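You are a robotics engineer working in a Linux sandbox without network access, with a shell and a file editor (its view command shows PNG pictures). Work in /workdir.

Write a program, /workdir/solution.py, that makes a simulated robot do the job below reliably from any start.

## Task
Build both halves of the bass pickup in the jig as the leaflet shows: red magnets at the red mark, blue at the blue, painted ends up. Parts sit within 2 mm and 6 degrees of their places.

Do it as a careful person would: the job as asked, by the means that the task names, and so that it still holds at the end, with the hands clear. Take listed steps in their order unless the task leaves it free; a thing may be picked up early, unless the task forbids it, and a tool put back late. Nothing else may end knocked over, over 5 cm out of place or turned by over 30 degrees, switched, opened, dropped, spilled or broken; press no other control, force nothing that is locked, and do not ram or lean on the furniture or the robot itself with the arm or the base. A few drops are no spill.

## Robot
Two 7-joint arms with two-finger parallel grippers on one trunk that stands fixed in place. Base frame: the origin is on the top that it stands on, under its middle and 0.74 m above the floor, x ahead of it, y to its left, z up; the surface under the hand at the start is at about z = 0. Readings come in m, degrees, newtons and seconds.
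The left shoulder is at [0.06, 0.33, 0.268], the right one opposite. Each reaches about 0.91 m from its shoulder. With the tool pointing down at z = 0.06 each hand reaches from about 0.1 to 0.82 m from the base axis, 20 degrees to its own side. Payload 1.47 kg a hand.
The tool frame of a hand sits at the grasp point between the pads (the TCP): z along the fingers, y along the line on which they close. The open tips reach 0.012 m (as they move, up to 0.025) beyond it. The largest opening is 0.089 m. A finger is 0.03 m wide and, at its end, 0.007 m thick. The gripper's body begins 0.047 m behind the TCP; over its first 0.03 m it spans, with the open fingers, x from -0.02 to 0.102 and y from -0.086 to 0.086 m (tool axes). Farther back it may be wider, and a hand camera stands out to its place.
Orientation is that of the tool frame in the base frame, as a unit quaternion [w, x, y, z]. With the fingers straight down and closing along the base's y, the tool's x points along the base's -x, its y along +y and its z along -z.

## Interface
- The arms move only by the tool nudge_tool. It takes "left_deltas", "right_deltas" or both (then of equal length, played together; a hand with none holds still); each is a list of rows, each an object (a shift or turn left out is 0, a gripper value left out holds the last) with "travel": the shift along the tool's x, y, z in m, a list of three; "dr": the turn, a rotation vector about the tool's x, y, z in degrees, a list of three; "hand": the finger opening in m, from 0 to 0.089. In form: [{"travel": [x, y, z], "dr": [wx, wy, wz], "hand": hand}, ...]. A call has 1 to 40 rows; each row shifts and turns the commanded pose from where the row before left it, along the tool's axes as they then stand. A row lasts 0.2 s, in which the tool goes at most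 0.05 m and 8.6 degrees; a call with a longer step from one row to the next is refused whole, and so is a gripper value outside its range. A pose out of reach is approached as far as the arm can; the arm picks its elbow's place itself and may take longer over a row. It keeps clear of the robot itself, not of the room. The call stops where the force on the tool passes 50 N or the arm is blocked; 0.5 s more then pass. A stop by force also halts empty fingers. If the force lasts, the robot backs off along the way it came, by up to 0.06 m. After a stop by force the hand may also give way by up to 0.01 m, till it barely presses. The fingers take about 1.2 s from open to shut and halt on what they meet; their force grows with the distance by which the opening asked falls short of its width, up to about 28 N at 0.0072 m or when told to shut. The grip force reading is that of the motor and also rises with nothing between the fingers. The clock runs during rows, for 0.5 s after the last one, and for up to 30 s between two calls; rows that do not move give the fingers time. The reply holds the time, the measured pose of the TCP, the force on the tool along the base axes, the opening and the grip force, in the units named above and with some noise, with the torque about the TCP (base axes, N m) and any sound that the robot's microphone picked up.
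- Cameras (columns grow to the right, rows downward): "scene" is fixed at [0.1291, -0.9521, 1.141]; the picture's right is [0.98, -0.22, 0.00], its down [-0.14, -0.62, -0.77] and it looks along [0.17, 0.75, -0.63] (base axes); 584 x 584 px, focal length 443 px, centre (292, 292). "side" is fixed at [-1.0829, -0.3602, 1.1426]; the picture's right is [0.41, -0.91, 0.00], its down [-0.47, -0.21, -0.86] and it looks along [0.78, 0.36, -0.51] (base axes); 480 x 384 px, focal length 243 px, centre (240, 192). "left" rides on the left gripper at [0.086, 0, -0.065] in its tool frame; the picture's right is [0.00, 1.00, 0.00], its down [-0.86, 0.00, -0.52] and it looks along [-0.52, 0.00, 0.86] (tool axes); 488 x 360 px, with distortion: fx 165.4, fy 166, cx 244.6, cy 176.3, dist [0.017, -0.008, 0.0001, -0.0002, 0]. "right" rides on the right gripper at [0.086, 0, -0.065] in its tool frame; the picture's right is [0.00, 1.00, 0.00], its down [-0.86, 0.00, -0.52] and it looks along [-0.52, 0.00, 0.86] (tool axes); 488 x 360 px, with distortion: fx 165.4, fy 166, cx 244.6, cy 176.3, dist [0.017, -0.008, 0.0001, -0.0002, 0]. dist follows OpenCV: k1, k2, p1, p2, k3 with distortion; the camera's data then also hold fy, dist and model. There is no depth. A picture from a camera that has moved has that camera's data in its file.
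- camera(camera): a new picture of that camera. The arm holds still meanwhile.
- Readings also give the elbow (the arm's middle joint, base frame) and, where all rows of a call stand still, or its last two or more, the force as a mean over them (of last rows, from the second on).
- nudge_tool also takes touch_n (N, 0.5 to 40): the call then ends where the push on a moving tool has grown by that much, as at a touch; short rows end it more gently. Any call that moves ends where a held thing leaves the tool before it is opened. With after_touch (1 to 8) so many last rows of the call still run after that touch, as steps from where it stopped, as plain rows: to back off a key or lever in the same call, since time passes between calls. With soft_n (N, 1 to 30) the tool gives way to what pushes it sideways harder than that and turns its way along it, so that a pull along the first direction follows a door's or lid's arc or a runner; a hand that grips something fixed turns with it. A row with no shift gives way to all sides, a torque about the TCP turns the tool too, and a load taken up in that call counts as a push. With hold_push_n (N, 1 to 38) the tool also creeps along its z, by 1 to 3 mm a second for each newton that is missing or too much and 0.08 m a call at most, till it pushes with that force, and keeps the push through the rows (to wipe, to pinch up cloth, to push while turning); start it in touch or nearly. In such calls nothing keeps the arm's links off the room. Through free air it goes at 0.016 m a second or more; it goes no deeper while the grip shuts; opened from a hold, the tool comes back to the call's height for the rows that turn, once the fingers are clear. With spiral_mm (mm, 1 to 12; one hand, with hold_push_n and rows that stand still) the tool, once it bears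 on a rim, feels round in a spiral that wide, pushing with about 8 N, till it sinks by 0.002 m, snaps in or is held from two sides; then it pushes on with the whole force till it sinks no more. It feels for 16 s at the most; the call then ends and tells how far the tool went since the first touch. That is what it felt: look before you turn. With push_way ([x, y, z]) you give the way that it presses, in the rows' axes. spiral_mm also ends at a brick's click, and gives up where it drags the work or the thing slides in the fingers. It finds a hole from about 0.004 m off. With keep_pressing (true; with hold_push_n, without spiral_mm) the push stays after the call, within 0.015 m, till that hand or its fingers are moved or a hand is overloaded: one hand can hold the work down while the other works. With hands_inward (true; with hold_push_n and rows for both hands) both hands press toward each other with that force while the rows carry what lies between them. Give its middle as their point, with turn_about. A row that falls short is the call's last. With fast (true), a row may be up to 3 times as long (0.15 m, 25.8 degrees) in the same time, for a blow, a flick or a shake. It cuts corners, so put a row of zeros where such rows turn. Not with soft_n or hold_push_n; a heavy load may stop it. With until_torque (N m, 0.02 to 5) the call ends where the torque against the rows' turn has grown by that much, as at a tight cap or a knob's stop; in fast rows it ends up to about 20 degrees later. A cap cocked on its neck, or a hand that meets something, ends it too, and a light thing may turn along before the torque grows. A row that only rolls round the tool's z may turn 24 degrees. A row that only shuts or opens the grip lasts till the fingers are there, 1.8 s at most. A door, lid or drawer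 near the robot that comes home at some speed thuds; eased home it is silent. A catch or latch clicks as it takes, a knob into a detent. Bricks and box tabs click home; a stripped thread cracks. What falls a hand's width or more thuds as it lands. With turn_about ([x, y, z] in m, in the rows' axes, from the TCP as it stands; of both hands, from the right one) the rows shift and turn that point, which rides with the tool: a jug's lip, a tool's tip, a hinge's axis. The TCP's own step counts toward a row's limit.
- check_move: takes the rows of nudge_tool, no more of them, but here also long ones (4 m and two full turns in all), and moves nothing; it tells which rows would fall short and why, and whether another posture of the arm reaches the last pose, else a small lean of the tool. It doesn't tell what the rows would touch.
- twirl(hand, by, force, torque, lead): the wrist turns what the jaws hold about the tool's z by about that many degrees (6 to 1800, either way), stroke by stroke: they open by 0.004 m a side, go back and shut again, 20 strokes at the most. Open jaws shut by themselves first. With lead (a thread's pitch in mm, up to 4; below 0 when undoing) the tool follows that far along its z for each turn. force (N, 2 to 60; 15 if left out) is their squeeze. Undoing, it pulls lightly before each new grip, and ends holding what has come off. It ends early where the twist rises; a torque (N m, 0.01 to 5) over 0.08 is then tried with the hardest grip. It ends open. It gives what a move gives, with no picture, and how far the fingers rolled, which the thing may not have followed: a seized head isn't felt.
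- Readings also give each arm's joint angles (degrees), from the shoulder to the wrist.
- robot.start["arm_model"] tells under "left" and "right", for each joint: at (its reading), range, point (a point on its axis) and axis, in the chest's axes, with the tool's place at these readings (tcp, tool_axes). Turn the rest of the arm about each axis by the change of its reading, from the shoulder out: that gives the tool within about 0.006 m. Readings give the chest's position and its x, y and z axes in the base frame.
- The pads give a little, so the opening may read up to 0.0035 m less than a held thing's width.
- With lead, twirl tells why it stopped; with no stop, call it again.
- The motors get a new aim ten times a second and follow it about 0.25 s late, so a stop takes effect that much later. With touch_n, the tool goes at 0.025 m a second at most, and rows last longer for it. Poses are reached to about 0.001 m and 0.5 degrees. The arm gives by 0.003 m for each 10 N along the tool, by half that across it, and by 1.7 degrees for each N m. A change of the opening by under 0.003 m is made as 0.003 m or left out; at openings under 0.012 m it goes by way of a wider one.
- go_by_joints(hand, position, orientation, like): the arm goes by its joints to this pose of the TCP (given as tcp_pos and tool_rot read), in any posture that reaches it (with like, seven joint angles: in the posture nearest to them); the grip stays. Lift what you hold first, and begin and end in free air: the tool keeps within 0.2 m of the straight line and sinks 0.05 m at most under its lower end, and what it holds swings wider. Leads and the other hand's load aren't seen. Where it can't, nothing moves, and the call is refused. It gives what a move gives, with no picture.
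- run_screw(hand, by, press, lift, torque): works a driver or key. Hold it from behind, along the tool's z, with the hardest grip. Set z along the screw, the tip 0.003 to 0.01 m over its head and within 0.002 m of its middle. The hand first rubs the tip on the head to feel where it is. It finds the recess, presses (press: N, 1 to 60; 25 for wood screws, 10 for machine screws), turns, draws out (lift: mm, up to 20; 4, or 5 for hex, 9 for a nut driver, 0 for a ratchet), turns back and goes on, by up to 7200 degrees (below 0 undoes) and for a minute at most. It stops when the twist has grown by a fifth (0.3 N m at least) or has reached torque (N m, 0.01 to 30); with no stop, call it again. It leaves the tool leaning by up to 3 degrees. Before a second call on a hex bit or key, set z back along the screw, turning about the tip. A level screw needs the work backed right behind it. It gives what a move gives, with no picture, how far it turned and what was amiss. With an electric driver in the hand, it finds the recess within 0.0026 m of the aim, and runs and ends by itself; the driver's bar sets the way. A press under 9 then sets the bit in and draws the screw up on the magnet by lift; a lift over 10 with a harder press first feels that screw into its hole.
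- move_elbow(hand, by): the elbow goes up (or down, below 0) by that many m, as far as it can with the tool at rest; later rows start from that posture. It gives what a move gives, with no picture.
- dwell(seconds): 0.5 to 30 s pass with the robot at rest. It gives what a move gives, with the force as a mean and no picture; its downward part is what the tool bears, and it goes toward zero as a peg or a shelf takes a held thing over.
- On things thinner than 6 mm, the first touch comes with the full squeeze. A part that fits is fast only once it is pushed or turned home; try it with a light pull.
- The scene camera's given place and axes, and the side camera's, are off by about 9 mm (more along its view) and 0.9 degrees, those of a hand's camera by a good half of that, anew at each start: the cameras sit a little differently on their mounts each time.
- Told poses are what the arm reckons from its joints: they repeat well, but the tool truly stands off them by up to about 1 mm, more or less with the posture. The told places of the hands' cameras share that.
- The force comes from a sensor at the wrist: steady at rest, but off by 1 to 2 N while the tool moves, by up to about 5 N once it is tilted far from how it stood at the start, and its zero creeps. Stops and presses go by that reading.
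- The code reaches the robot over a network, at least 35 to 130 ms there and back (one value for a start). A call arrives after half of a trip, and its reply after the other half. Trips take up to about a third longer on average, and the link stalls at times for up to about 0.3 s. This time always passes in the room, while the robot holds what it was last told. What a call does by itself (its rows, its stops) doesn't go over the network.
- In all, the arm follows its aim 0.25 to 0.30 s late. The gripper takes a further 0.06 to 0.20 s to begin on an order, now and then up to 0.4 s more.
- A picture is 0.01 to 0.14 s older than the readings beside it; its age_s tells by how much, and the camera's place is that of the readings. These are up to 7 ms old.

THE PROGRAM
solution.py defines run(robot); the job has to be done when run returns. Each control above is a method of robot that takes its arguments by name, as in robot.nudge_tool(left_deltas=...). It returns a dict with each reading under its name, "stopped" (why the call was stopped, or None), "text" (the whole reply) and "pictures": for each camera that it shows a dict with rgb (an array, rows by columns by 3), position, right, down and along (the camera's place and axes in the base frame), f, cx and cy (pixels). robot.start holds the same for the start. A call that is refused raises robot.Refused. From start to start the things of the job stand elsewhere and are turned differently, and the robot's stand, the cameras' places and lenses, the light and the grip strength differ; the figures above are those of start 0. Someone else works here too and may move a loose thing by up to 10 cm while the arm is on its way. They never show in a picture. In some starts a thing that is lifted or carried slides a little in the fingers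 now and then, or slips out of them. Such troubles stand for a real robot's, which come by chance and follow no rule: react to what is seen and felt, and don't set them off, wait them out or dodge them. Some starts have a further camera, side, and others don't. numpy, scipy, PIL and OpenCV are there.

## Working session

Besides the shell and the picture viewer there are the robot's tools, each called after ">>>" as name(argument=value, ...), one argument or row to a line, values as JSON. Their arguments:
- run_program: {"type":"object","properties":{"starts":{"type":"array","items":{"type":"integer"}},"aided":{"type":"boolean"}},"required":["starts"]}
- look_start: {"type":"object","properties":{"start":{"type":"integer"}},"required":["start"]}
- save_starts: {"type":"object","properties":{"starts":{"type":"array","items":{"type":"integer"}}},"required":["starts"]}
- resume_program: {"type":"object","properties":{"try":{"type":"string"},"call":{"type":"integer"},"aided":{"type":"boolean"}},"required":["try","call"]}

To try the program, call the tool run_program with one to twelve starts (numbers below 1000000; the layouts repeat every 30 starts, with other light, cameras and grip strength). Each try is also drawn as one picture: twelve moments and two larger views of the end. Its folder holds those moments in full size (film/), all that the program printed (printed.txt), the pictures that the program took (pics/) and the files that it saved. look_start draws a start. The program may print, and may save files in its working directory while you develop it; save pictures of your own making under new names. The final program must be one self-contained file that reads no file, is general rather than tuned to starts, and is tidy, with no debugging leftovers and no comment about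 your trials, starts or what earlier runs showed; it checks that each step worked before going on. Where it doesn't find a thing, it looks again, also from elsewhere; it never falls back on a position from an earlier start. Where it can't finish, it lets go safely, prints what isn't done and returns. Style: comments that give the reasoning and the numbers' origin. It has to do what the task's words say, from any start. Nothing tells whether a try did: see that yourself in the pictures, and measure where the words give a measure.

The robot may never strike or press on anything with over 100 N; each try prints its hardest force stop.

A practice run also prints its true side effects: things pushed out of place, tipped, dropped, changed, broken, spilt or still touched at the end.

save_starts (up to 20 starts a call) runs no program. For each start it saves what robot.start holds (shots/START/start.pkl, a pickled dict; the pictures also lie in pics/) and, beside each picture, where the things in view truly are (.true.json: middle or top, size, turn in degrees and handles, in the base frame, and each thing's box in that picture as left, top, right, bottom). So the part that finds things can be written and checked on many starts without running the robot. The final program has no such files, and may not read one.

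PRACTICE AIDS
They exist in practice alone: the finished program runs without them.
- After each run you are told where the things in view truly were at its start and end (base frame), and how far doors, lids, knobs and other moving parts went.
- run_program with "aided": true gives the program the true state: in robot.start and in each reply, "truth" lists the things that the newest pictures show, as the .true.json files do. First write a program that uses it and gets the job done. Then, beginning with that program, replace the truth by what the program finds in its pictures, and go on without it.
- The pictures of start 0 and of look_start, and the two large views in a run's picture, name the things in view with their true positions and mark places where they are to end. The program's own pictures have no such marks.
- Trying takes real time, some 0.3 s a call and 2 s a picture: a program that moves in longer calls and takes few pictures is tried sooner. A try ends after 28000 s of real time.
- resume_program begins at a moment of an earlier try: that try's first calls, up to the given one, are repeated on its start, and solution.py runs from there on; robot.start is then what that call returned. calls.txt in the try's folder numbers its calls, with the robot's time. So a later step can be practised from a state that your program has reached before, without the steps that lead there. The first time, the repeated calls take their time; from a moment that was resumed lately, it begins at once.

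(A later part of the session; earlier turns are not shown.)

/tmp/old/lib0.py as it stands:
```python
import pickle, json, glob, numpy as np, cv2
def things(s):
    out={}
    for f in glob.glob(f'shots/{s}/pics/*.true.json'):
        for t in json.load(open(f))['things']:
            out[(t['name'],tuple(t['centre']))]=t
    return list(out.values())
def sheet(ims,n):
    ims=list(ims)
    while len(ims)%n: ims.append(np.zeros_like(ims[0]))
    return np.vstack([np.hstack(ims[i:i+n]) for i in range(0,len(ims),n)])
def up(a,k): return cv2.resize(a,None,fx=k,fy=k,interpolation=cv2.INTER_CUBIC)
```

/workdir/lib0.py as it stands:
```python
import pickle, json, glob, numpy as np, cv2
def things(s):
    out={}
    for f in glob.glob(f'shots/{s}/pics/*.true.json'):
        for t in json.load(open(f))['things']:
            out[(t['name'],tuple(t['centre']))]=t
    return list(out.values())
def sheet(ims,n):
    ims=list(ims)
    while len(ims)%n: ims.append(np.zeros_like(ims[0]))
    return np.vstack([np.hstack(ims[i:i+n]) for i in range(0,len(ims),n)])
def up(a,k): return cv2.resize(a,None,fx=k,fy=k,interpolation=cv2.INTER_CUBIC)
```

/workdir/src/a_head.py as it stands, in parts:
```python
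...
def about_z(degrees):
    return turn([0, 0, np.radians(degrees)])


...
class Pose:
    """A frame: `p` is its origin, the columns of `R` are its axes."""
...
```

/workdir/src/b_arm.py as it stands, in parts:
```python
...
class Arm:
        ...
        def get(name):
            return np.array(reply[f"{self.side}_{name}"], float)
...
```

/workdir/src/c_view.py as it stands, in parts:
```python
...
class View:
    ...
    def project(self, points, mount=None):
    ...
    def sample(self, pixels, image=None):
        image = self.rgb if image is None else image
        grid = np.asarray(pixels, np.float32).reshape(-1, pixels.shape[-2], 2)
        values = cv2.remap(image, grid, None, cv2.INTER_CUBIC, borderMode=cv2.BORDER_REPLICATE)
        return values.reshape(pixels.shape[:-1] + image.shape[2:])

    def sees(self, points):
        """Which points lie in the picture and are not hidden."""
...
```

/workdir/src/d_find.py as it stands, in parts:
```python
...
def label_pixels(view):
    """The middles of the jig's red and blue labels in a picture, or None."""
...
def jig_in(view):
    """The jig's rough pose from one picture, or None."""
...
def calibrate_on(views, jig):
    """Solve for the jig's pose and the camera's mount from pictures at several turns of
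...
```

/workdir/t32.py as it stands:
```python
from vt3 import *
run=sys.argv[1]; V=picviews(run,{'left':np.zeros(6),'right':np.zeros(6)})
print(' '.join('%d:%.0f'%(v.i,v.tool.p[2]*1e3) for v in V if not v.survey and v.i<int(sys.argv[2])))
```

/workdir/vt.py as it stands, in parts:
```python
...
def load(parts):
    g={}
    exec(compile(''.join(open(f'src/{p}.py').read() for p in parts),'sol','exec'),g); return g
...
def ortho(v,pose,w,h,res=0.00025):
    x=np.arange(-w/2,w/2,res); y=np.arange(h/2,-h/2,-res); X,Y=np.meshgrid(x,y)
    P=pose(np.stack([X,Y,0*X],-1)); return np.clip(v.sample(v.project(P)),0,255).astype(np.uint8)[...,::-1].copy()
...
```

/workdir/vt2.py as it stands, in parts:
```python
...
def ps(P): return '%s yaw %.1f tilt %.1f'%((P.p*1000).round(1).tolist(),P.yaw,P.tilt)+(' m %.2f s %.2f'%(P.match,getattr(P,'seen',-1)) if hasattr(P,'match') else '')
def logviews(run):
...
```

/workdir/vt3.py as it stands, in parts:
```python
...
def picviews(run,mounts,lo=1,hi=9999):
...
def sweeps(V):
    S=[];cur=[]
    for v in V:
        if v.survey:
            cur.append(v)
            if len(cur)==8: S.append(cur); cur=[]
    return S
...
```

```bash
cd /workdir && ls runs/045_start81 | head; ls runs/045_start81/film | head -20; sed -n 345,430p runs/045_start81/calls.txt | cut -c1-170; ls shots | tr '\n' ' '
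```

```text
calls.txt
film
film.png
pics
printed.txt
solution.py
00_0s.png
01_51s.png
02_90s.png
03_146s.png
04_239s.png
05_374s.png
06_514s.png
07_715s.png
08_881s.png
09_1088s.png
10_1274s.png
11_1522s.png
345 367.8 s nudge_tool
346 370.7 s go_by_joints
347 370.8 s check_move
348 372.2 s nudge_tool
349 372.3 s camera
350 373.8 s go_by_joints
351 373.9 s check_move
352 374.7 s nudge_tool
353 374.8 s camera
354 376.2 s go_by_joints
355 376.3 s check_move
356 377.1 s nudge_tool
357 377.1 s camera
358 379.1 s go_by_joints
359 379.1 s check_move
360 380.8 s nudge_tool
361 380.8 s camera
362 383.6 s go_by_joints
363 383.6 s check_move
364 384.4 s nudge_tool
365 384.5 s camera
366 384.6 s check_move
367 385.6 s nudge_tool
368 385.6 s camera
369 385.8 s check_move
370 386.6 s nudge_tool
371 388.2 s go_by_joints
372 388.2 s check_move
373 389.0 s nudge_tool
374 389.1 s camera
375 389.1 s check_move
376 390.2 s nudge_tool
377 390.2 s camera
378 395.0 s check_move
379 395.8 s nudge_tool
380 397.2 s go_by_joints
381 397.2 s check_move
382 398.6 s nudge_tool
383 398.7 s camera
384 399.8 s nudge_tool
385 402.6 s nudge_tool
386 402.6 s check_move
387 403.6 s nudge_tool
388 406.2 s go_by_joints
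389 406.3 s check_move
390 408.1 s nudge_tool
391 408.2 s camera
392 409.3 s go_by_joints
393 409.4 s check_move
394 410.2 s nudge_tool
395 410.3 s camera
396 412.2 s go_by_joints
397 412.3 s check_move
398 413.9 s nudge_tool
399 414.0 s camera
400 416.2 s go_by_joints
401 416.3 s check_move
402 417.9 s nudge_tool
403 417.9 s camera
404 421.1 s go_by_joints
405 421.1 s check_move
406 421.9 s nudge_tool
407 425.0 s go_by_joints
408 425.0 s check_move
409 425.9 s nudge_tool
410 425.9 s camera
411 427.5 s go_by_joints
412 427.6 s check_move
413 428.4 s nudge_tool
414 428.5 s camera
415 430.0 s go_by_joints
416 430.1 s check_move
417 430.9 s nudge_tool
418 431.0 s camera
419 433.0 s go_by_joints
420 433.1 s check_move
421 434.7 s nudge_tool
422 434.8 s camera
423 437.3 s go_by_joints
424 437.4 s check_move
425 438.2 s nudge_tool
426 438.3 s camera
427 438.3 s check_move
428 439.5 s nudge_tool
429 439.6 s camera
430 439.7 s check_move
0 1 10 11 12 13 14 15 16 17 18 19 2 20 21 22 23 24 25 26 27 28 29 3 4 5 6 7 8 83 9 
```

```bash
cd /workdir && cat vt3.py; cat t33.py; cat src/dev3.py; cat mk.sh; ls
```

```text
from vt2 import *
import json,glob,os
_ref=logviews('040_start83')
def picviews(run,mounts,lo=1,hi=9999):
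    out=[]; arms={}
    for side in('left','right'):
        r=[v for v in _ref if v.arm.side==side][-1]; a=FA(side); a.mount=mounts[side]; a.eye=r.arm.eye; a.C=r.tool.inv()@r.told; arms[side]=a
    for p in sorted(glob.glob(f'runs/{run}/pics/*.json'),key=lambda p:int(os.path.basename(p).split('_')[0])):
        n,side=os.path.basename(p)[:-5].split('_'); n=int(n)
        if not lo<=n<=hi or side not in arms: continue
        d=json.load(open(p)); d['rgb']=cv2.imread(p[:-4]+'png')[...,::-1]; a=arms[side]
        u,_,vt=np.linalg.svd(np.transpose([d[k] for k in('right','down','along')]))
        a.pose=Pose(d['position'],u@vt)@a.C.inv(); a.opening=.089 if a.pose.p[2]>.083 else .038
        v=View(d,a); v.i=n; v.run=run; v.survey=abs(a.pose.p[2]-.16)<.004; out.append(v)
    return out
def sweeps(V):
    S=[];cur=[]
    for v in V:
        if v.survey:
            cur.append(v)
            if len(cur)==8: S.append(cur); cur=[]
    return S
M83={s:[v for v in _ref if v.arm.side==s][-1].arm.mount for s in('left','right')}
from vt3 import *
ref=logviews('040_start87'); M={s:[v for v in ref if v.arm.side==s][-1].arm.mount for s in('left','right')}
V=picviews('039_start87',M,hi=520); ims=[]
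for S in sweeps(V)[1:]:
    print('sweep',S[0].i)
    T=find_parts(S,'plate',2,lambda t:True)
    for t in T: print('   ',ps(t.pose))
    for v in nearest_views(S,np.array([.262,-.06,.02]),2):
        ims.append(crop(v,[.262,-.06,.02],35,8,[(t.pose,loose_shape('plate')) for t in T]))
grid(ims[:8],'g',4,400)


# ---- development wrapper
import pickle, time, sys, traceback
LOG=[]; _T0=time.time(); _F=open('dbg.txt','w')
def dbg(*a): print(*a,file=_F,flush=True)
def mm(v): return np.round(np.asarray(v)*1000,1).tolist()
def ps(P): return '%s yaw %.1f tilt %.1f'%(mm(P.p),P.yaw,P.tilt)+(' m %.2f s %.2f'%(P.match,getattr(P,'seen',-1)) if hasattr(P,'match') else '')
_NAMES={'coil on edge':'wound','cover on edge':'pickup cover','upturned cover':'pickup cover','plate':'plate','coil':'wound','cover':'cover','red':'north','blue':'south','jig':'jig'}
_S={'truth':None,'job':None}
def tr(kind,pose):
    T=[t for t in _S['truth'] or [] if _NAMES[kind] in t['name']]
    if not T: return ''
    c=pose([0,0,-SIZE[kind][2]/2]); t=min(T,key=lambda t:np.linalg.norm(t['centre']-c))
    return 'TRUE d %s yaw %s tilt %s'%(mm(c-t['centre']),t['yaw'],t['tilt'])
def _look(self):
    o=self.robot.camera(camera=self.side); v=View(o['pictures'][self.side],self); _S['truth']=o.get('truth')
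    j=_S['job']; tag=sys._getframe(1).f_code.co_name
    if tag=='look_twice': tag=sys._getframe(2).f_code.co_name
    rep={k:x for k,x in self.reply.items() if k not in('pictures','truth','arm_model')}
    st=dict(mount=self.mount.copy(),eye=self.eye,jig=j.bench.jig and (j.bench.jig.p,j.bench.jig.R),load=j.load and (j.load.kind,j.grip.held.p,j.grip.held.R),
            coils={k:(c.p,c.R) for k,c in j.bench.coils.items()},filled=[s.filled for s in j.bench.slots])
    o=dict(o); o['state']=st; LOG.append((tag,self.side,rep,o)); dbg('  look #%d %s t %.0f'%(len(LOG)-1,tag,self.reply['clock'])); return v
Arm.look=_look
def _wrap(cls,name,after):
    f=getattr(cls,name)
    def g(self,*a,**k):
        try: r=f(self,*a,**k)
        except Setback as e:
            if cls is Job: dbg('  !!',name,e)
            raise
        after(self,r,*a,**k); return r
    setattr(cls,name,g)
def _rel(s): return 'p %s f %s w %.1f'%(mm(s.pose.p),s.force.tolist(),s.opening*1000)
_wrap(Arm,'settle',lambda s,r,goal:dbg('    settle miss',mm((goal.inv()@s.pose).p),'%.2f'%(goal.inv()@s.pose).yaw))
_wrap(Arm,'feel',lambda s,r,pose,*a,**k:dbg('    feel',r,'short',mm((pose.inv()@s.pose).p),_rel(s)))
_wrap(Arm,'grip',lambda s,r,*a:dbg('    grip',_rel(s)))
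_go=Arm.go
def _g(s,goal,*a,**k):
    try: _go(s,goal,*a,**k)
    except OutOfReach as e: dbg('    OOR',e,ps(goal),s.joints.round().tolist()); raise
Arm.go=_g
_wrap(Arm,'swing',lambda s,r,p,j:dbg('    POSTURE',s.side,j.round().tolist(),s.joints.round().tolist()) if abs(j-s.joints).max()>8 else None)
_wrap(Job,'sight_jig',lambda s,r,v:dbg('    jig',ps(r)))
_wrap(Job,'sight_coil',lambda s,r,v,j,h:dbg('    coil',h,mm(s.bench.coils[h].p-NEST[h]),'%.2f'%s.bench.coils[h].yaw,'m %.2f s %.2f'%(_S['fit'].match,_S['fit'].seen)))
_wrap(Job,'sight_part',lambda s,r,v,t:dbg('    part',ps(t.pose),tr(t.kind,t.pose)))
_wrap(Job,'sight_offer',lambda s,r,v,t:dbg('    offer',r.kind,ps(r.pose),'moved',ps(t.pose.inv()@r.pose)))
_wrap(Job,'sight_load',lambda s,r,v,d:dbg('    load',ps(r),'m %.2f'%_S['fit'].match,'blind',tr(s.load.kind,v.tool@s.grip.held)))
_wrap(Job,'try_in',lambda s,r,sl,sp,a:dbg('    TRY',sl.kind,a,r))
_wrap(Job,'close_on',lambda s,r,a,t,g:dbg('    held',ps(r.held)))
_wrap(Job,'calibrate',lambda s,r,a,_:dbg('  cal',a.side,mm(a.mount[:3]),np.degrees(a.mount[3:]).round(2),ps(s.bench.jig)))
_wrap(Job,'take_stock',lambda s,r:[dbg('  loose',t.kind,ps(t.pose)) for t in s.bench.loose])
_wrap(Job,'is_seated',lambda s,r,v,j,sl:dbg('    seated',sl,r,'off',ps((j@s.bench.place_of(sl)).inv()@_S['seat']),'m %.2f s %.2f'%(_S['seat'].match,_S['seat'].seen),tr(sl.kind,_S['seat'])))
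_wrap(Bench,'best_plan',lambda s,r,sl,b:dbg('PLAN',sl,'ASIDE' if r[1] is None else '',r[0].arm.side,r[0].thing.kind,'cost %.1f drawback %.1f'%(r[0].cost,r[0].grip.drawback),ps(r[0].pose),'real %.0f'%(time.time()-_T0)))
for _n in('hand_over','seat','put_aside','take','audit','recover'): _wrap(Job,_n,lambda s,r,*a,_n=_n:dbg('  done',_n))
_fit=fit
def fit(*a,**k):
    r=_fit(*a,**k); _S['fit']=r
    if sys._getframe(1).f_code.co_name=='is_seated': _S['seat']=r
    return r
_bf=best_fit
def best_fit(*a,**k):
    r=_bf(*a,**k)
    if sys._getframe(1).f_code.co_name=='is_seated': _S['seat']=r
    return r
_init=Job.__init__
class _P:
    def __init__(s,r): s.r=r
    def __getattr__(s,n):
        f=getattr(s.r,n)
        if n not in('go_by_joints','move_elbow','nudge_tool'): return f
        def g(**k):
            try: o=f(**k)
            except s.r.Refused as e: dbg('    REFUSED',n,str(e)[:300]); raise
            if o['stopped'] and 'changed by as much' not in o['stopped']: dbg('    STOP',o['stopped'][:200],'t',o['clock'])
            return o
        return g
def _i(s,r): _init(s,_P(r)); _S['job']=s
Job.__init__=_i
_run=run
def run(robot):
    try: _run(robot)
    except Exception: dbg(traceback.format_exc()); print(traceback.format_exc())
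    pickle.dump(LOG,open('log.pkl','wb')); dbg('END real %.0f'%(time.time()-_T0))
#!/bin/bash
# mk.sh [dev]
cd /workdir; cat src/{a_head,b_arm,c_view,d_find,e_plan,f_job}.py > solution.py
[ "$1" = dev ] && cat src/dev3.py >> solution.py
python3 -m py_compile solution.py && wc -l solution.py
__pycache__
base.py
e1.py
e2.py
e3.py
e4.py
e5.py
e6.py
e7.py
ed.py
endpics.py
ex1.py
ex10.py
ex11.py
ex12.py
ex13.py
ex14.py
ex2.py
ex3.py
ex4.py
ex5.py
ex6.py
ex7.py
ex8.py
ex9.py
fit1.py
fit2.pkl
fit2.py
grid.py
kin_test.py
lg.sh
lib0.py
mk.sh
pics
runs
shots
solution.py
src
src_bak_0120
src_bak_0300
src_bak_0630
src_bak_v1
start0
t1.py
t10.py
t11.py
t12.py
t13.py
t2.py
t20.py
t21.py
t22.py
t23.py
t24.py
t25.py
t26.py
t27.py
t28.py
t29.py
t3.py
t30.py
t31.py
t32.py
t33.py
t4.py
t5.py
t6.py
t7.py
t8.py
t9.py
v
vt.py
vt2.py
vt3.py
```

```bash
cd /workdir && ls shots/21/pics; python3 -c "
import json
d=json.load(open('shots/21/pics/000_scene.true.json'))
for t in (d if isinstance(d,list) else d.get('things',d)): print(t)
" | cut -c1-260; cat t5.py; cat vt2.py | head -60
```

```text
000_left.json
000_left.png
000_left.true.json
000_right.json
000_right.png
000_right.true.json
000_scene.json
000_scene.png
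000_scene.true.json
000_side.json
000_side.png
000_side.true.json
{'name': 'pickup jig', 'centre': [0.262, -0.194, 0.012], 'size': [0.19, 0.13, 0.023], 'yaw': -6.0, 'tilt': 0, 'foot_top_z': [0.0, 0.023], 'box': [257, 263, 320, 333]}
{'name': 'brass base plate', 'centre': [0.209, 0.03, 0.017], 'size': [0.056, 0.026, 0.002], 'yaw': -87.0, 'tilt': 0, 'foot_top_z': [0.016, 0.018], 'box': [207, 333, 230, 350]}
{'name': 'wound coil', 'centre': [0.25, 0.134, 0.008], 'size': [0.056, 0.026, 0.016], 'yaw': 25.0, 'tilt': 0, 'foot_top_z': [0.0, 0.016], 'box': [166, 334, 188, 355]}
{'name': 'pickup cover', 'centre': [0.332, 0.096, 0.012], 'size': [0.061, 0.031, 0.014], 'yaw': 54.0, 'tilt': 9, 'foot_top_z': [0.0, 0.024], 'box': [170, 305, 195, 320]}
{'name': 'north pole magnet', 'centre': [0.234, -0.402, 0.022], 'size': [0.008, 0.008, 0.02], 'yaw': -90.0, 'tilt': 0, 'foot_top_z': [0.012, 0.032]}
{'name': 'north pole magnet', 'centre': [0.202, -0.376, 0.01], 'size': [0.008, 0.008, 0.02], 'yaw': 103.0, 'tilt': 0, 'foot_top_z': [0.0, 0.02]}
{'name': 'north pole magnet', 'centre': [0.316, -0.507, 0.01], 'size': [0.008, 0.008, 0.02], 'yaw': 101.0, 'tilt': 0, 'foot_top_z': [0.0, 0.02]}
{'name': 'north pole magnet', 'centre': [0.332, -0.477, 0.004], 'size': [0.008, 0.008, 0.02], 'yaw': -91.0, 'tilt': 90, 'foot_top_z': [-0.001, 0.009]}
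{'name': 'brass base plate', 'centre': [0.209, -0.06, 0.017], 'size': [0.056, 0.026, 0.002], 'yaw': -92.0, 'tilt': 0, 'foot_top_z': [0.016, 0.018], 'box': [239, 321, 261, 336]}
{'name': 'wound coil', 'centre': [0.273, -0.06, 0.016], 'size': [0.056, 0.026, 0.016], 'yaw': -85.0, 'tilt': 0, 'foot_top_z': [0.008, 0.024], 'box': [231, 300, 253, 318]}
{'name': 'pickup cover', 'centre': [0.337, -0.06, 0.015], 'size': [0.061, 0.031, 0.014], 'yaw': -96.0, 'tilt': 0, 'foot_top_z': [0.008, 0.022], 'box': [223, 283, 246, 299]}
{'name': 'south pole magnet', 'centre': [0.315, -0.424, 0.01], 'size': [0.008, 0.008, 0.02], 'yaw': -6.0, 'tilt': 0, 'foot_top_z': [0.0, 0.02]}
{'name': 'south pole magnet', 'centre': [0.286, -0.434, 0.022], 'size': [0.008, 0.008, 0.02], 'yaw': -90.0, 'tilt': 0, 'foot_top_z': [0.012, 0.032]}
{'name': 'south pole magnet', 'centre': [0.19, -0.465, 0.004], 'size': [0.008, 0.008, 0.02], 'yaw': 87.0, 'tilt': 90, 'foot_top_z': [-0.001, 0.009]}
{'name': 'south pole magnet', 'centre': [0.234, -0.498, 0.022], 'size': [0.008, 0.008, 0.02], 'yaw': -90.0, 'tilt': 0, 'foot_top_z': [0.012, 0.032]}
{'name': 'pickup leaflet', 'centre': [0.485, -0.194, 0.133], 'size': [0.42, 0.193, 0.265], 'yaw': -89.0, 'tilt': 0, 'foot_top_z': [0.0, 0.265], 'box': [160, 139, 331, 288]}
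# offline planner check on the true layouts
from vt import *
import time,sys
G=load(['a_head','b_arm','c_view','d_find','e_plan']); globals().update(G)
st=pickle.load(open('shots/0/start.pkl','rb'))
class RR: start=st
NAMES={'plate':'plate','coil':'wound','cover':'cover','red':'north','blue':'south'}
def allthings(s):
    T={}
    for t in things(s): T[(t['name'],tuple(np.round(t['centre'],2)))]=t
    return list(T.values())
def why(B,slot):
    for t in B.loose:
        if t.kind==slot.kind: print('     XX',t.pose.p,t.lies,'to stand %.0f'%(1000*Box('stand',B.stand).distance(t.pose.p)[0]),'stand',B.stand.p,'to jig %.0f'%(1000*Box('jig',B.jig).distance(t.pose.p)[0]),'others %.0f'%(1000*min(b.distance(t.pose.p)[0] for b in B.others(t))))
rng=np.random.default_rng(0)
for s in map(int,sys.argv[1:]) if sys.argv[1:] else range(30):
    T=allthings(s); arms=[Arm(RR,'left'),Arm(RR,'right')]; B=Bench(arms)
    j=[t for t in T if 'jig' in t['name']][0]; B.jig=Pose([*j['centre'][:2],.018],about_z(j['yaw']))
    ins=[t['centre'] for t in T if 'pole' in t['name'] and abs(t['centre'][2]-.022)<.002]
    best=None
    for x in(.26,.31):
        for y in np.arange(-.5,-.2,.05):
            P=Pose([x,y,.018],about_z(90)); e=sum(np.linalg.norm((P(STAND_HOLES)-c)[:,:2],axis=1).min() for c in ins)
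            if best is None or e<best[0]: best=e,P
    B.stand=best[1]
    for t in T:
        for k,n in NAMES.items():
            if n in t['name']:
                c=np.array(t['centre'])
                if k in COLOURS and t['tilt']>45:
                    a=rng.uniform(0,360); P=lying(c+about_z(a)[:,0]*.00725,a)
                else: P=Pose(c+UP*SIZE[k][2]/2,about_z(t['yaw']))
                P.match=1; B.loose.append(Thing(k,P))
    leaf=[t for t in T if 'leaflet' in t['name']]
    busy=arms[0]; out=[]; t0=time.time(); lm=1
    for slot in B.slots:
        try: plan,sl=B.best_plan(slot,busy)
        except Setback as e: out.append('--' if 'nothing' in str(e) else 'XX'); 'nothing' in str(e) or why(B,slot); slot.filled=True; continue
        if sl is None:
            out.append('%s!%.0f(%d)'%(plan.arm.side[0].upper(),plan.cost,plan.grip.drawback))
            plan.thing.pose=B.easiest(plan.arm,plan.grip,plan.thing,B.spare_places(plan.thing))[1]; plan.thing.pose.match=1
            try: plan,sl=B.best_plan(slot,plan.arm)
            except Setback as e: out.append('XX'); slot.filled=True; continue
        busy=plan.arm; B.loose.remove(plan.thing)
        tools=[plan.pose@plan.grip.held.inv()]
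        if sl and not plan.thing.lies: tools.append(B.easiest(busy,plan.grip,plan.thing,B.ways_in(plan.thing,slot))[1]@plan.grip.held.inv())
        slot.filled=True
        if leaf:
            Lf=Pose([*leaf[0]['centre'][:2],0],about_z(leaf[0]['yaw']+90)).inv()
            for tool in tools:
                q=Lf(tool(HAND)); q=q[abs(q[:,1])<.25]
                if len(q): lm=min(lm,(-.096+.73*q[:,2]-q[:,0]).min())
        out.append('%s%s%s%.0f%s'%(busy.side[0].upper(),'~'*plan.thing.lies,'' if sl else '!',plan.cost,'(%d)'%plan.grip.drawback if plan.grip.drawback else ''))
    print(s,' '.join(out),'leaf %.0f t %.1f'%(lm*1000,time.time()-t0))
from vt import *
import sys,time
G=load(['a_head','b_arm','c_view','d_find','e_plan','f_job']); globals().update(G)
def ps(P): return '%s yaw %.1f tilt %.1f'%((P.p*1000).round(1).tolist(),P.yaw,P.tilt)+(' m %.2f s %.2f'%(P.match,getattr(P,'seen',-1)) if hasattr(P,'match') else '')
def logviews(run):
    out=[]
    for i,(tag,side,rep,o) in enumerate(pickle.load(open(f'runs/{run}/log.pkl','rb'))):
        a=FA(side); st=o['state']; a.mount=st['mount']; a.eye=st['eye']; Arm.read(a,rep)
        v=View(o['pictures'][side],a); v.tag=tag; v.truth=o.get('truth'); v.st=st; v.i=i; v.run=run
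        v.jig=st['jig'] and Pose(*st['jig']); v.kind=st['load'] and st['load'][0]; v.held=st['load'] and Pose(*st['load'][1:])
        v.coils={k:Pose(*c) for k,c in st['coils'].items()}
        out.append(v)
    return out
def crop(v,point,r=30,k=6,items=(),gain=1):
    u=v.project(np.array(point)).round().astype(int); u=np.clip(u,r,[488-r,360-r])
    im=draw(v,items,k,(u[0]-r,u[1]-r,u[0]+r,u[1]+r),gain)
    cv2.putText(im,'%s#%d'%(v.run[3:],v.i),(3,14),0,.45,(0,255,255),1); return im
def grid(ims,name,n=4,size=320):
    ims=[cv2.resize(i,(size,size)) for i in ims]
    while len(ims)%n: ims.append(np.zeros_like(ims[0]))
    cv2.imwrite(f'v/{name}.png',np.vstack([np.hstack(ims[i:i+n]) for i in range(0,len(ims),n)]))
```

```bash
cd /workdir && python3 - <<'E'
import cv2,glob,numpy as np
T=[]
for n in (354,422,485,560,623,693,882,1140,1590):
    p=glob.glob(f'runs/045_start81/pics/{n:03d}_*.png')[0]
    im=cv2.imread(p)[130:230,194:294]; im=cv2.resize(im,None,fx=4.5,fy=4.5,interpolation=cv2.INTER_CUBIC); cv2.putText(im,str(n)+p[-9:-4],(5,22),0,.7,(0,255,255),2); T.append(im)
cv2.imwrite('v/g.png',np.vstack([np.hstack(T[i:i+3]) for i in (0,3,6)]))
E
```

```text
(no output)
```

View /workdir/v/g.png

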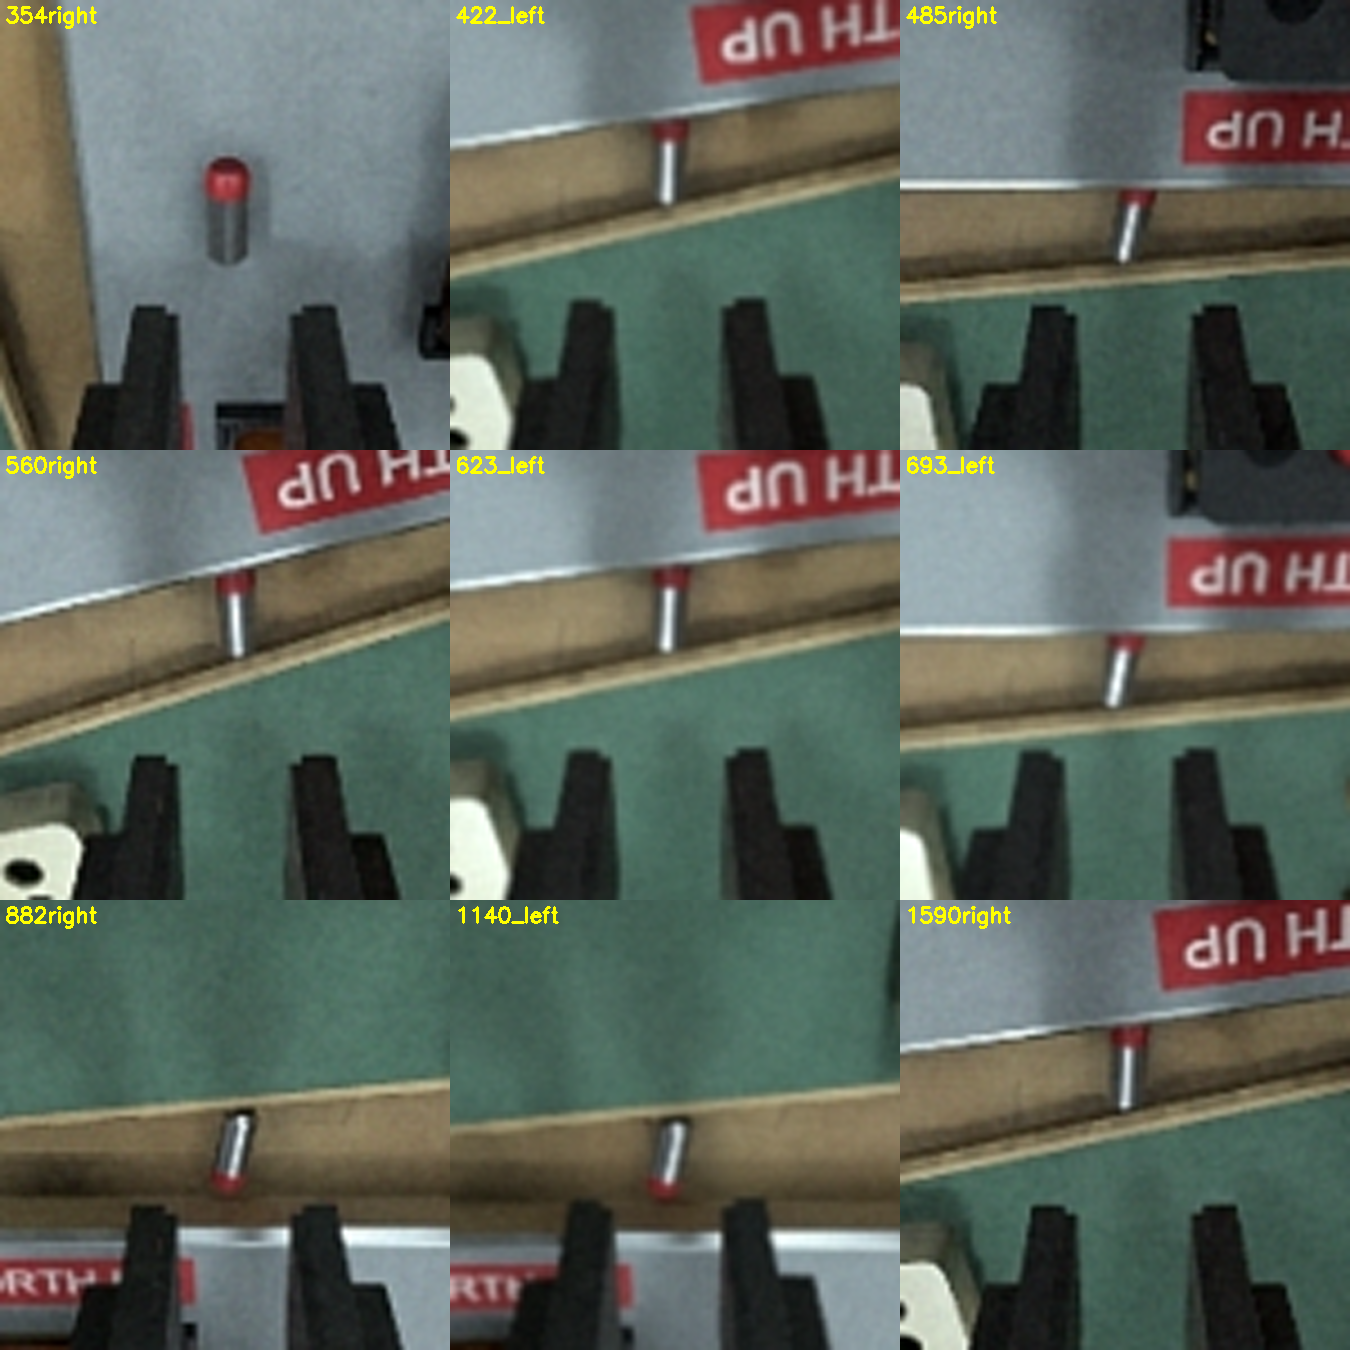

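```bash
cd /workdir && cat vt.py; python3 t32.py 045_start81 1700 | awk 'NR>0' | tail -75 | cut -c1-150
```

```text
from lib0 import *
import types
import numpy as np
np.set_printoptions(suppress=True,linewidth=200,precision=3)
def load(parts):
    g={}
    exec(compile(''.join(open(f'src/{p}.py').read() for p in parts),'sol','exec'),g); return g
class FA:
    def __init__(s,side): s.side=side; s.mount=np.zeros(6); s.eye=np.array([.086,0,-.065])
def views(path,g,arms=None):
    arms=arms or {a:FA(a) for a in('left','right')}; out=[]
    for tag,side,rep,o in pickle.load(open(path,'rb')):
        g['Arm'].read(arms[side],rep); v=g['View'](o['pictures'][side],arms[side]); v.tag=tag; v.truth=o.get('truth'); out.append(v)
    return out,arms
def ortho(v,pose,w,h,res=0.00025):
    x=np.arange(-w/2,w/2,res); y=np.arange(h/2,-h/2,-res); X,Y=np.meshgrid(x,y)
    P=pose(np.stack([X,Y,0*X],-1)); return np.clip(v.sample(v.project(P)),0,255).astype(np.uint8)[...,::-1].copy()
def draw(v,items,k=4,box=None,gain=1):
    im=up(np.clip(v.rgb*gain,0,255).astype(np.uint8)[...,::-1],k)
    for pose,shape in items:
        o=shape(pose.inv()(v.camera().p)); P=pose(o[:,:3]); vis=v.sees(P)
        for u,s in zip(v.project(P),vis):
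            cv2.circle(im,tuple(np.round(((u+.5)*k-.5)*8).astype(int)),8,(0,255,0) if s else (255,0,255),-1,cv2.LINE_AA,3)
    if box is not None: im=im[box[1]*k:box[3]*k,box[0]*k:box[2]*k]
    return im
47:80 54:70 61:100 79:81 86:70 93:100 100:72 114:54 124:90 127:90 135:72 148:54 160:90 163:90 170:72 182:62 193:90 196:90 203:73 215:63 225:90 228:90 
```

```bash
cd /workdir && ls runs | awk -F_ '{print $1}' | sort -u | tr '\n' ' '; ls runs/*/log.pkl | tr '\n' ' '
```

```text
003 004 005 006 007 008 009 010 011 012 013 014 015 016 017 018 019 020 021 022 023 024 025 026 027 028 029 030 031 032 033 034 035 036 037 038 039 040 041 042 044 045 runs/005_start1/log.pkl runs/006_start1/log.pkl runs/007_start1/log.pkl runs/008_start1/log.pkl runs/009_start1/log.pkl runs/010_start1/log.pkl runs/011_start12/log.pkl runs/011_start16/log.pkl runs/011_start19/log.pkl runs/011_start2/log.pkl runs/011_start20/log.pkl runs/011_start21/log.pkl runs/012_start1/log.pkl runs/013_start1/log.pkl runs/013_start13/log.pkl runs/013_start19/log.pkl runs/015_start0/log.pkl runs/015_start10/log.pkl runs/015_start11/log.pkl runs/015_start15/log.pkl runs/015_start19/log.pkl runs/015_start20/log.pkl runs/015_start23/log.pkl runs/015_start28/log.pkl runs/015_start5/log.pkl runs/016_start10/log.pkl runs/016_start19/log.pkl runs/016_start21/log.pkl runs/018_start19/log.pkl runs/019_start10/log.pkl runs/019_start19/log.pkl runs/019_start21/log.pkl runs/022_start1/log.pkl runs/022_start12/log.pkl runs/022_start21/log.pkl runs/023_start12/log.pkl runs/023_start34/log.pkl runs/023_start38/log.pkl runs/023_start46/log.pkl runs/023_start47/log.pkl runs/023_start53/log.pkl runs/027_start0/log.pkl runs/027_start12/log.pkl runs/027_start46/log.pkl runs/027_start5/log.pkl runs/030_start0/log.pkl runs/030_start16/log.pkl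 runs/030_start46/log.pkl runs/030_start5/log.pkl runs/031_start10/log.pkl runs/031_start12/log.pkl runs/031_start19/log.pkl runs/032_start10/log.pkl runs/032_start12/log.pkl runs/032_start28/log.pkl runs/032_start34/log.pkl runs/033_start1/log.pkl runs/033_start28/log.pkl runs/033_start3/log.pkl runs/033_start47/log.pkl runs/037_start62/log.pkl runs/037_start64/log.pkl runs/037_start66/log.pkl runs/037_start67/log.pkl runs/037_start68/log.pkl runs/037_start69/log.pkl runs/040_start71/log.pkl runs/040_start83/log.pkl runs/040_start87/log.pkl runs/044_start83/log.pkl 
```

```bash
cd /workdir && cat > t40.py <<'E'
# ortho maps of the board from the first sweep of logged runs
from vt2 import *
runs=['040_start71','040_start83','040_start87','037_start62','037_start64','037_start66','037_start67','037_start68','037_start69','033_start1','033_start28','033_start3','033_start47','032_start10','032_start12','030_start0','030_start16','030_start5']
ims=[]
for r in runs:
    V=logviews(r); M={s:[v for v in V if v.arm.side==s][-1].arm.mount for s in('left','right')}
    S=[v for v in V if v.tag=='sweep'][:8]
    for v in S: v.arm.mount=M[v.arm.side]
    x=np.arange(.44,.12,-.001); y=np.arange(.33,-.62,-.001); X,Y=np.meshgrid(x,y,indexing='ij'); P=np.stack([X,Y,0*X+.008],-1)
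    tot=0;W=1e-6
    for v in S:
        way=v.told.p-P; w=v.sees(P)*(way[...,2]/np.linalg.norm(way,axis=2))**30
        tot=tot+v.sample(v.project(P))*w[...,None]; W=W+w
    im=np.clip(tot/W[...,None],0,255).astype(np.uint8)[...,::-1].copy(); cv2.putText(im,r,(3,14),0,.5,(0,255,255),1); ims.append(im)
cv2.imwrite('v/g.png',np.vstack([np.hstack(ims[i:i+2]) for i in range(0,10,2)]))
cv2.imwrite('v/g2.png',np.vstack([np.hstack(ims[i:i+2]) for i in range(10,18,2)]))
E
python3 t40.py
```

```text
(no output)
```

View /workdir/v/g.png

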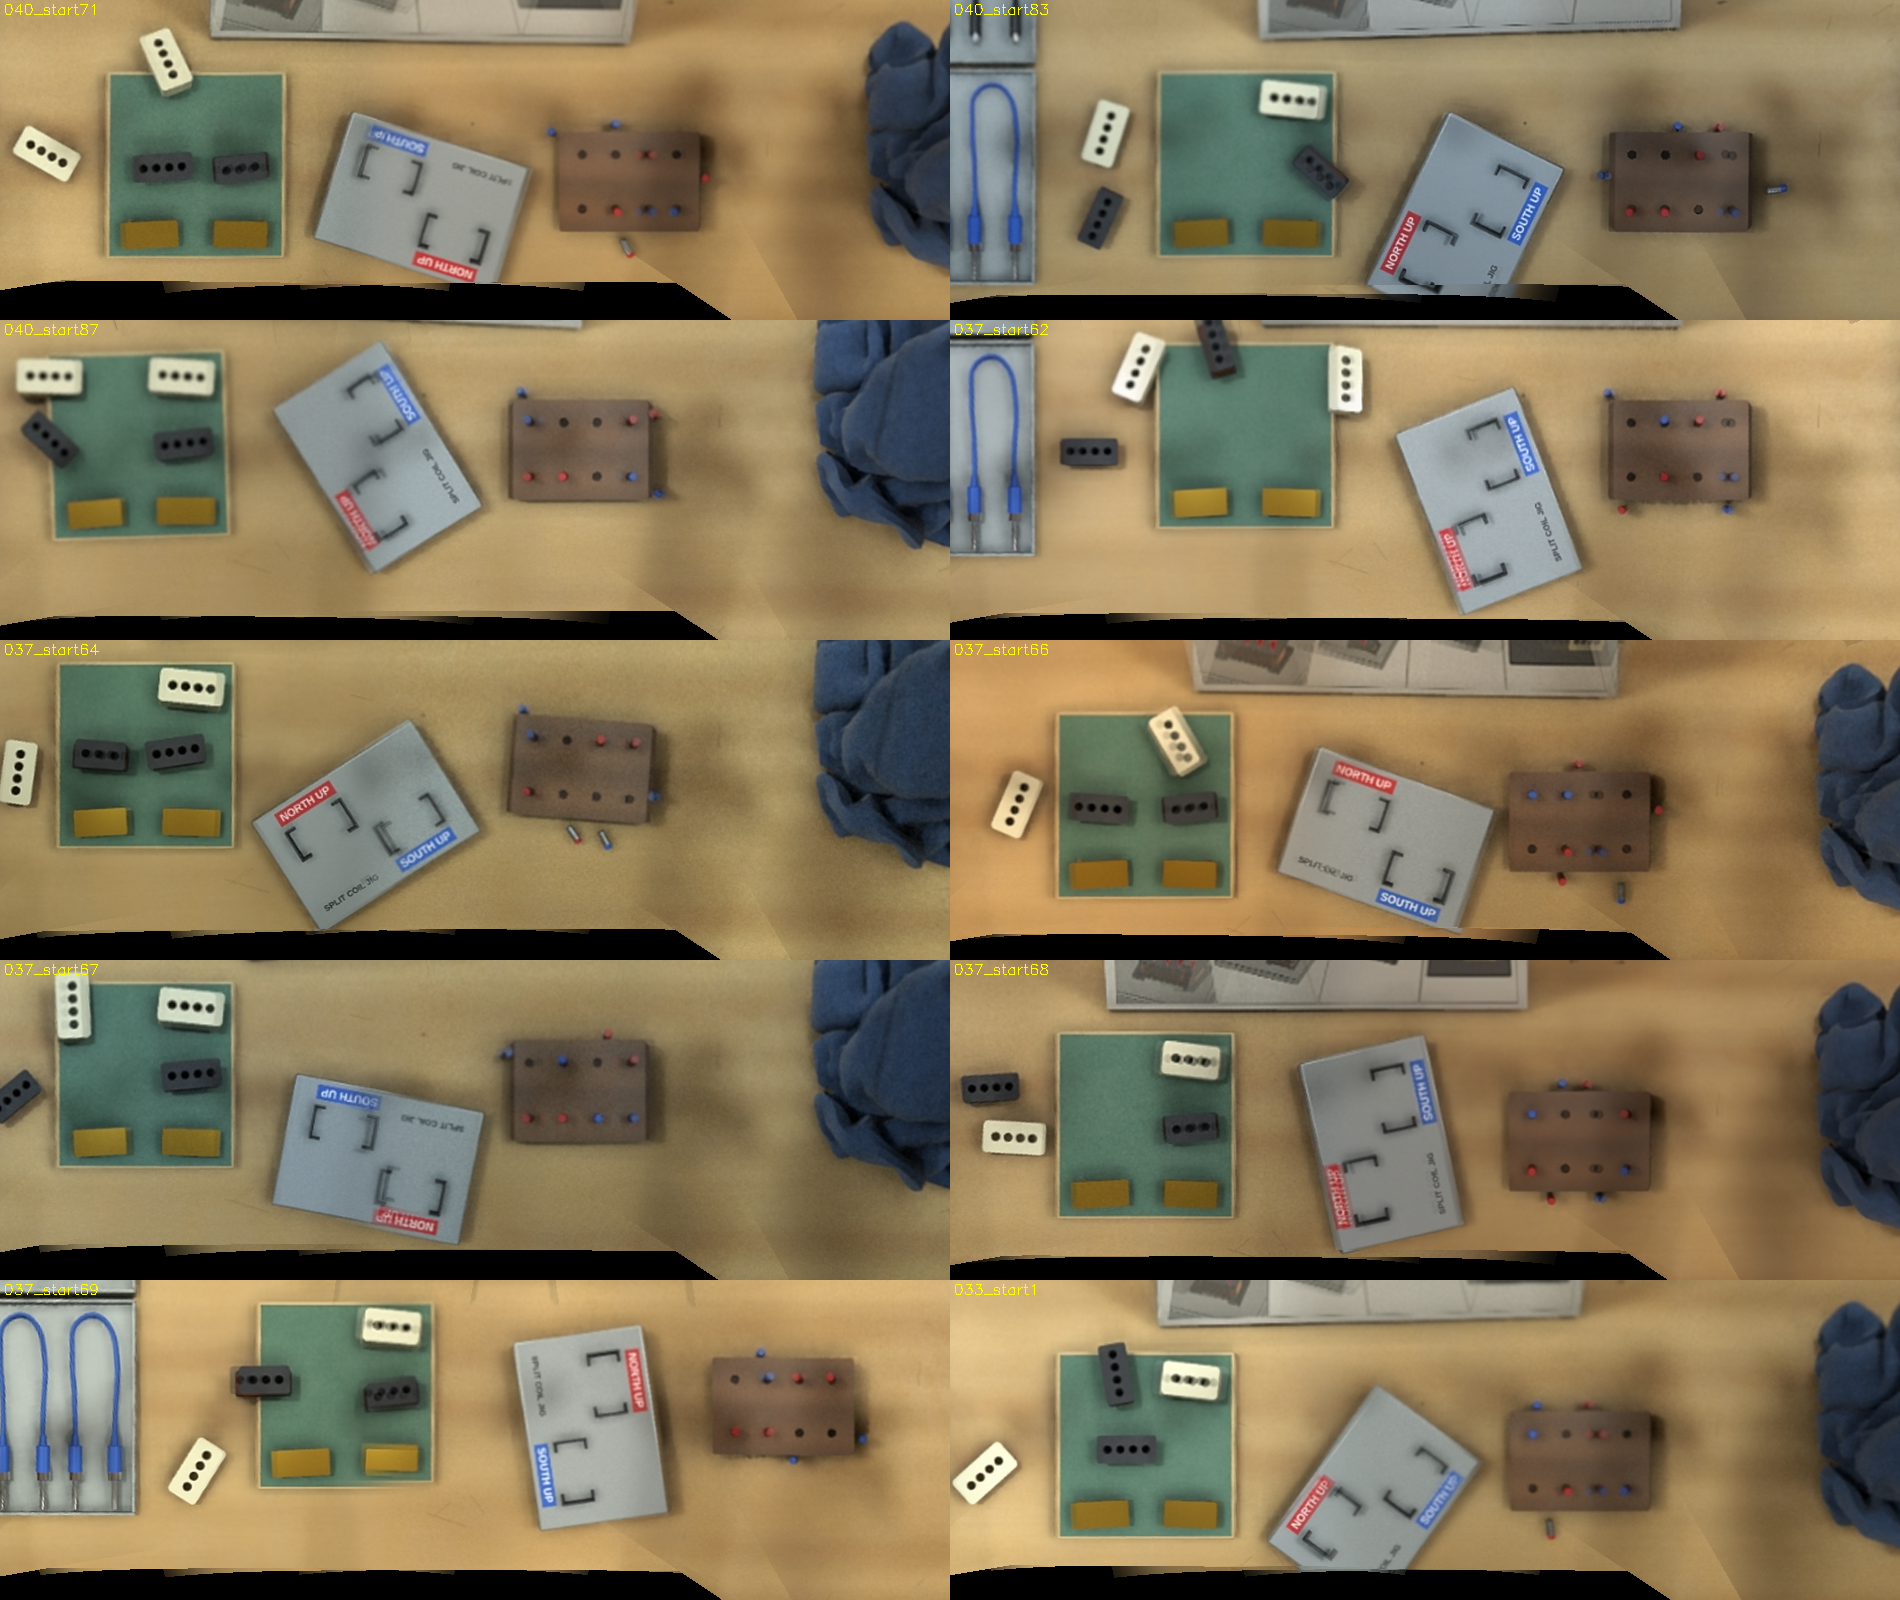

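```bash
cd /workdir && cat > t41.py <<'E'
from vt3 import *
# calibrate the mounts of 045_start81 from its own pictures
M={s:np.zeros(6) for s in('left','right')}
V=picviews('045_start81',M,hi=1700)
S=sweeps(V)
print(len(S),[s[0].i for s in S])
J=Pose([.262,-.194,.018],about_z(-6))
for side in('left','right'):
    vs=[v for v in V if v.arm.side==side and v.i<100 and label_pixels(v) is not None]
    g=[jig_in(v) for v in vs][-1]
    j=calibrate_on(vs,g); print(side,[v.i for v in vs],ps(j),vs[0].arm.mount)
    M[side]=vs[0].arm.mount
pickle.dump(M,open('v/m81.pkl','wb'))
ims=[]
for n in (422,485,882,1140):
    v=[v for v in V if v.i==n][0]
    print(n,ps(v.tool))
    ims.append(np.hstack([ortho(v,Pose([.25,-.11,z],about_z(-90)),.1,.12) for z in(.004,.008,.018)]))
cv2.imwrite('v/g.png',np.vstack(ims))
ims=[ortho(v,Pose([.27,-.015,z],about_z(-90)),.22,.22,.0004) for v in S[1] if abs(v.told.p[1])<.13 for z in(.008,.016)]
cv2.imwrite('v/g2.png',np.vstack([np.hstack(ims[i:i+2]) for i in range(0,len(ims),2)]))
E
python3 t41.py
```

```text
20 [8, 367, 430, 494, 569, 631, 703, 766, 828, 889, 962, 1024, 1086, 1147, 1217, 1286, 1348, 1410, 1473, 1535]
left [8, 79, 86, 93] [261.8, -193.9, 18.0] yaw -5.8 tilt 0.0 m 0.99 s 0.96 [ 0.002  0.001 -0.009  0.004  0.002  0.007]
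right [38, 43, 47, 54, 61] [262.9, -194.1, 18.0] yaw -5.9 tilt 0.0 m 0.99 s 0.97 [-0.001 -0.    -0.006 -0.005  0.002  0.   ]
422 [274.6, -97.2, 72.0] yaw -104.2 tilt 0.2
485 [271.6, -111.9, 71.9] yaw -96.0 tilt 0.3
882 [270.8, -111.4, 72.4] yaw 83.9 tilt 0.2
1140 [270.9, -110.4, 72.4] yaw 84.2 tilt 0.1
```

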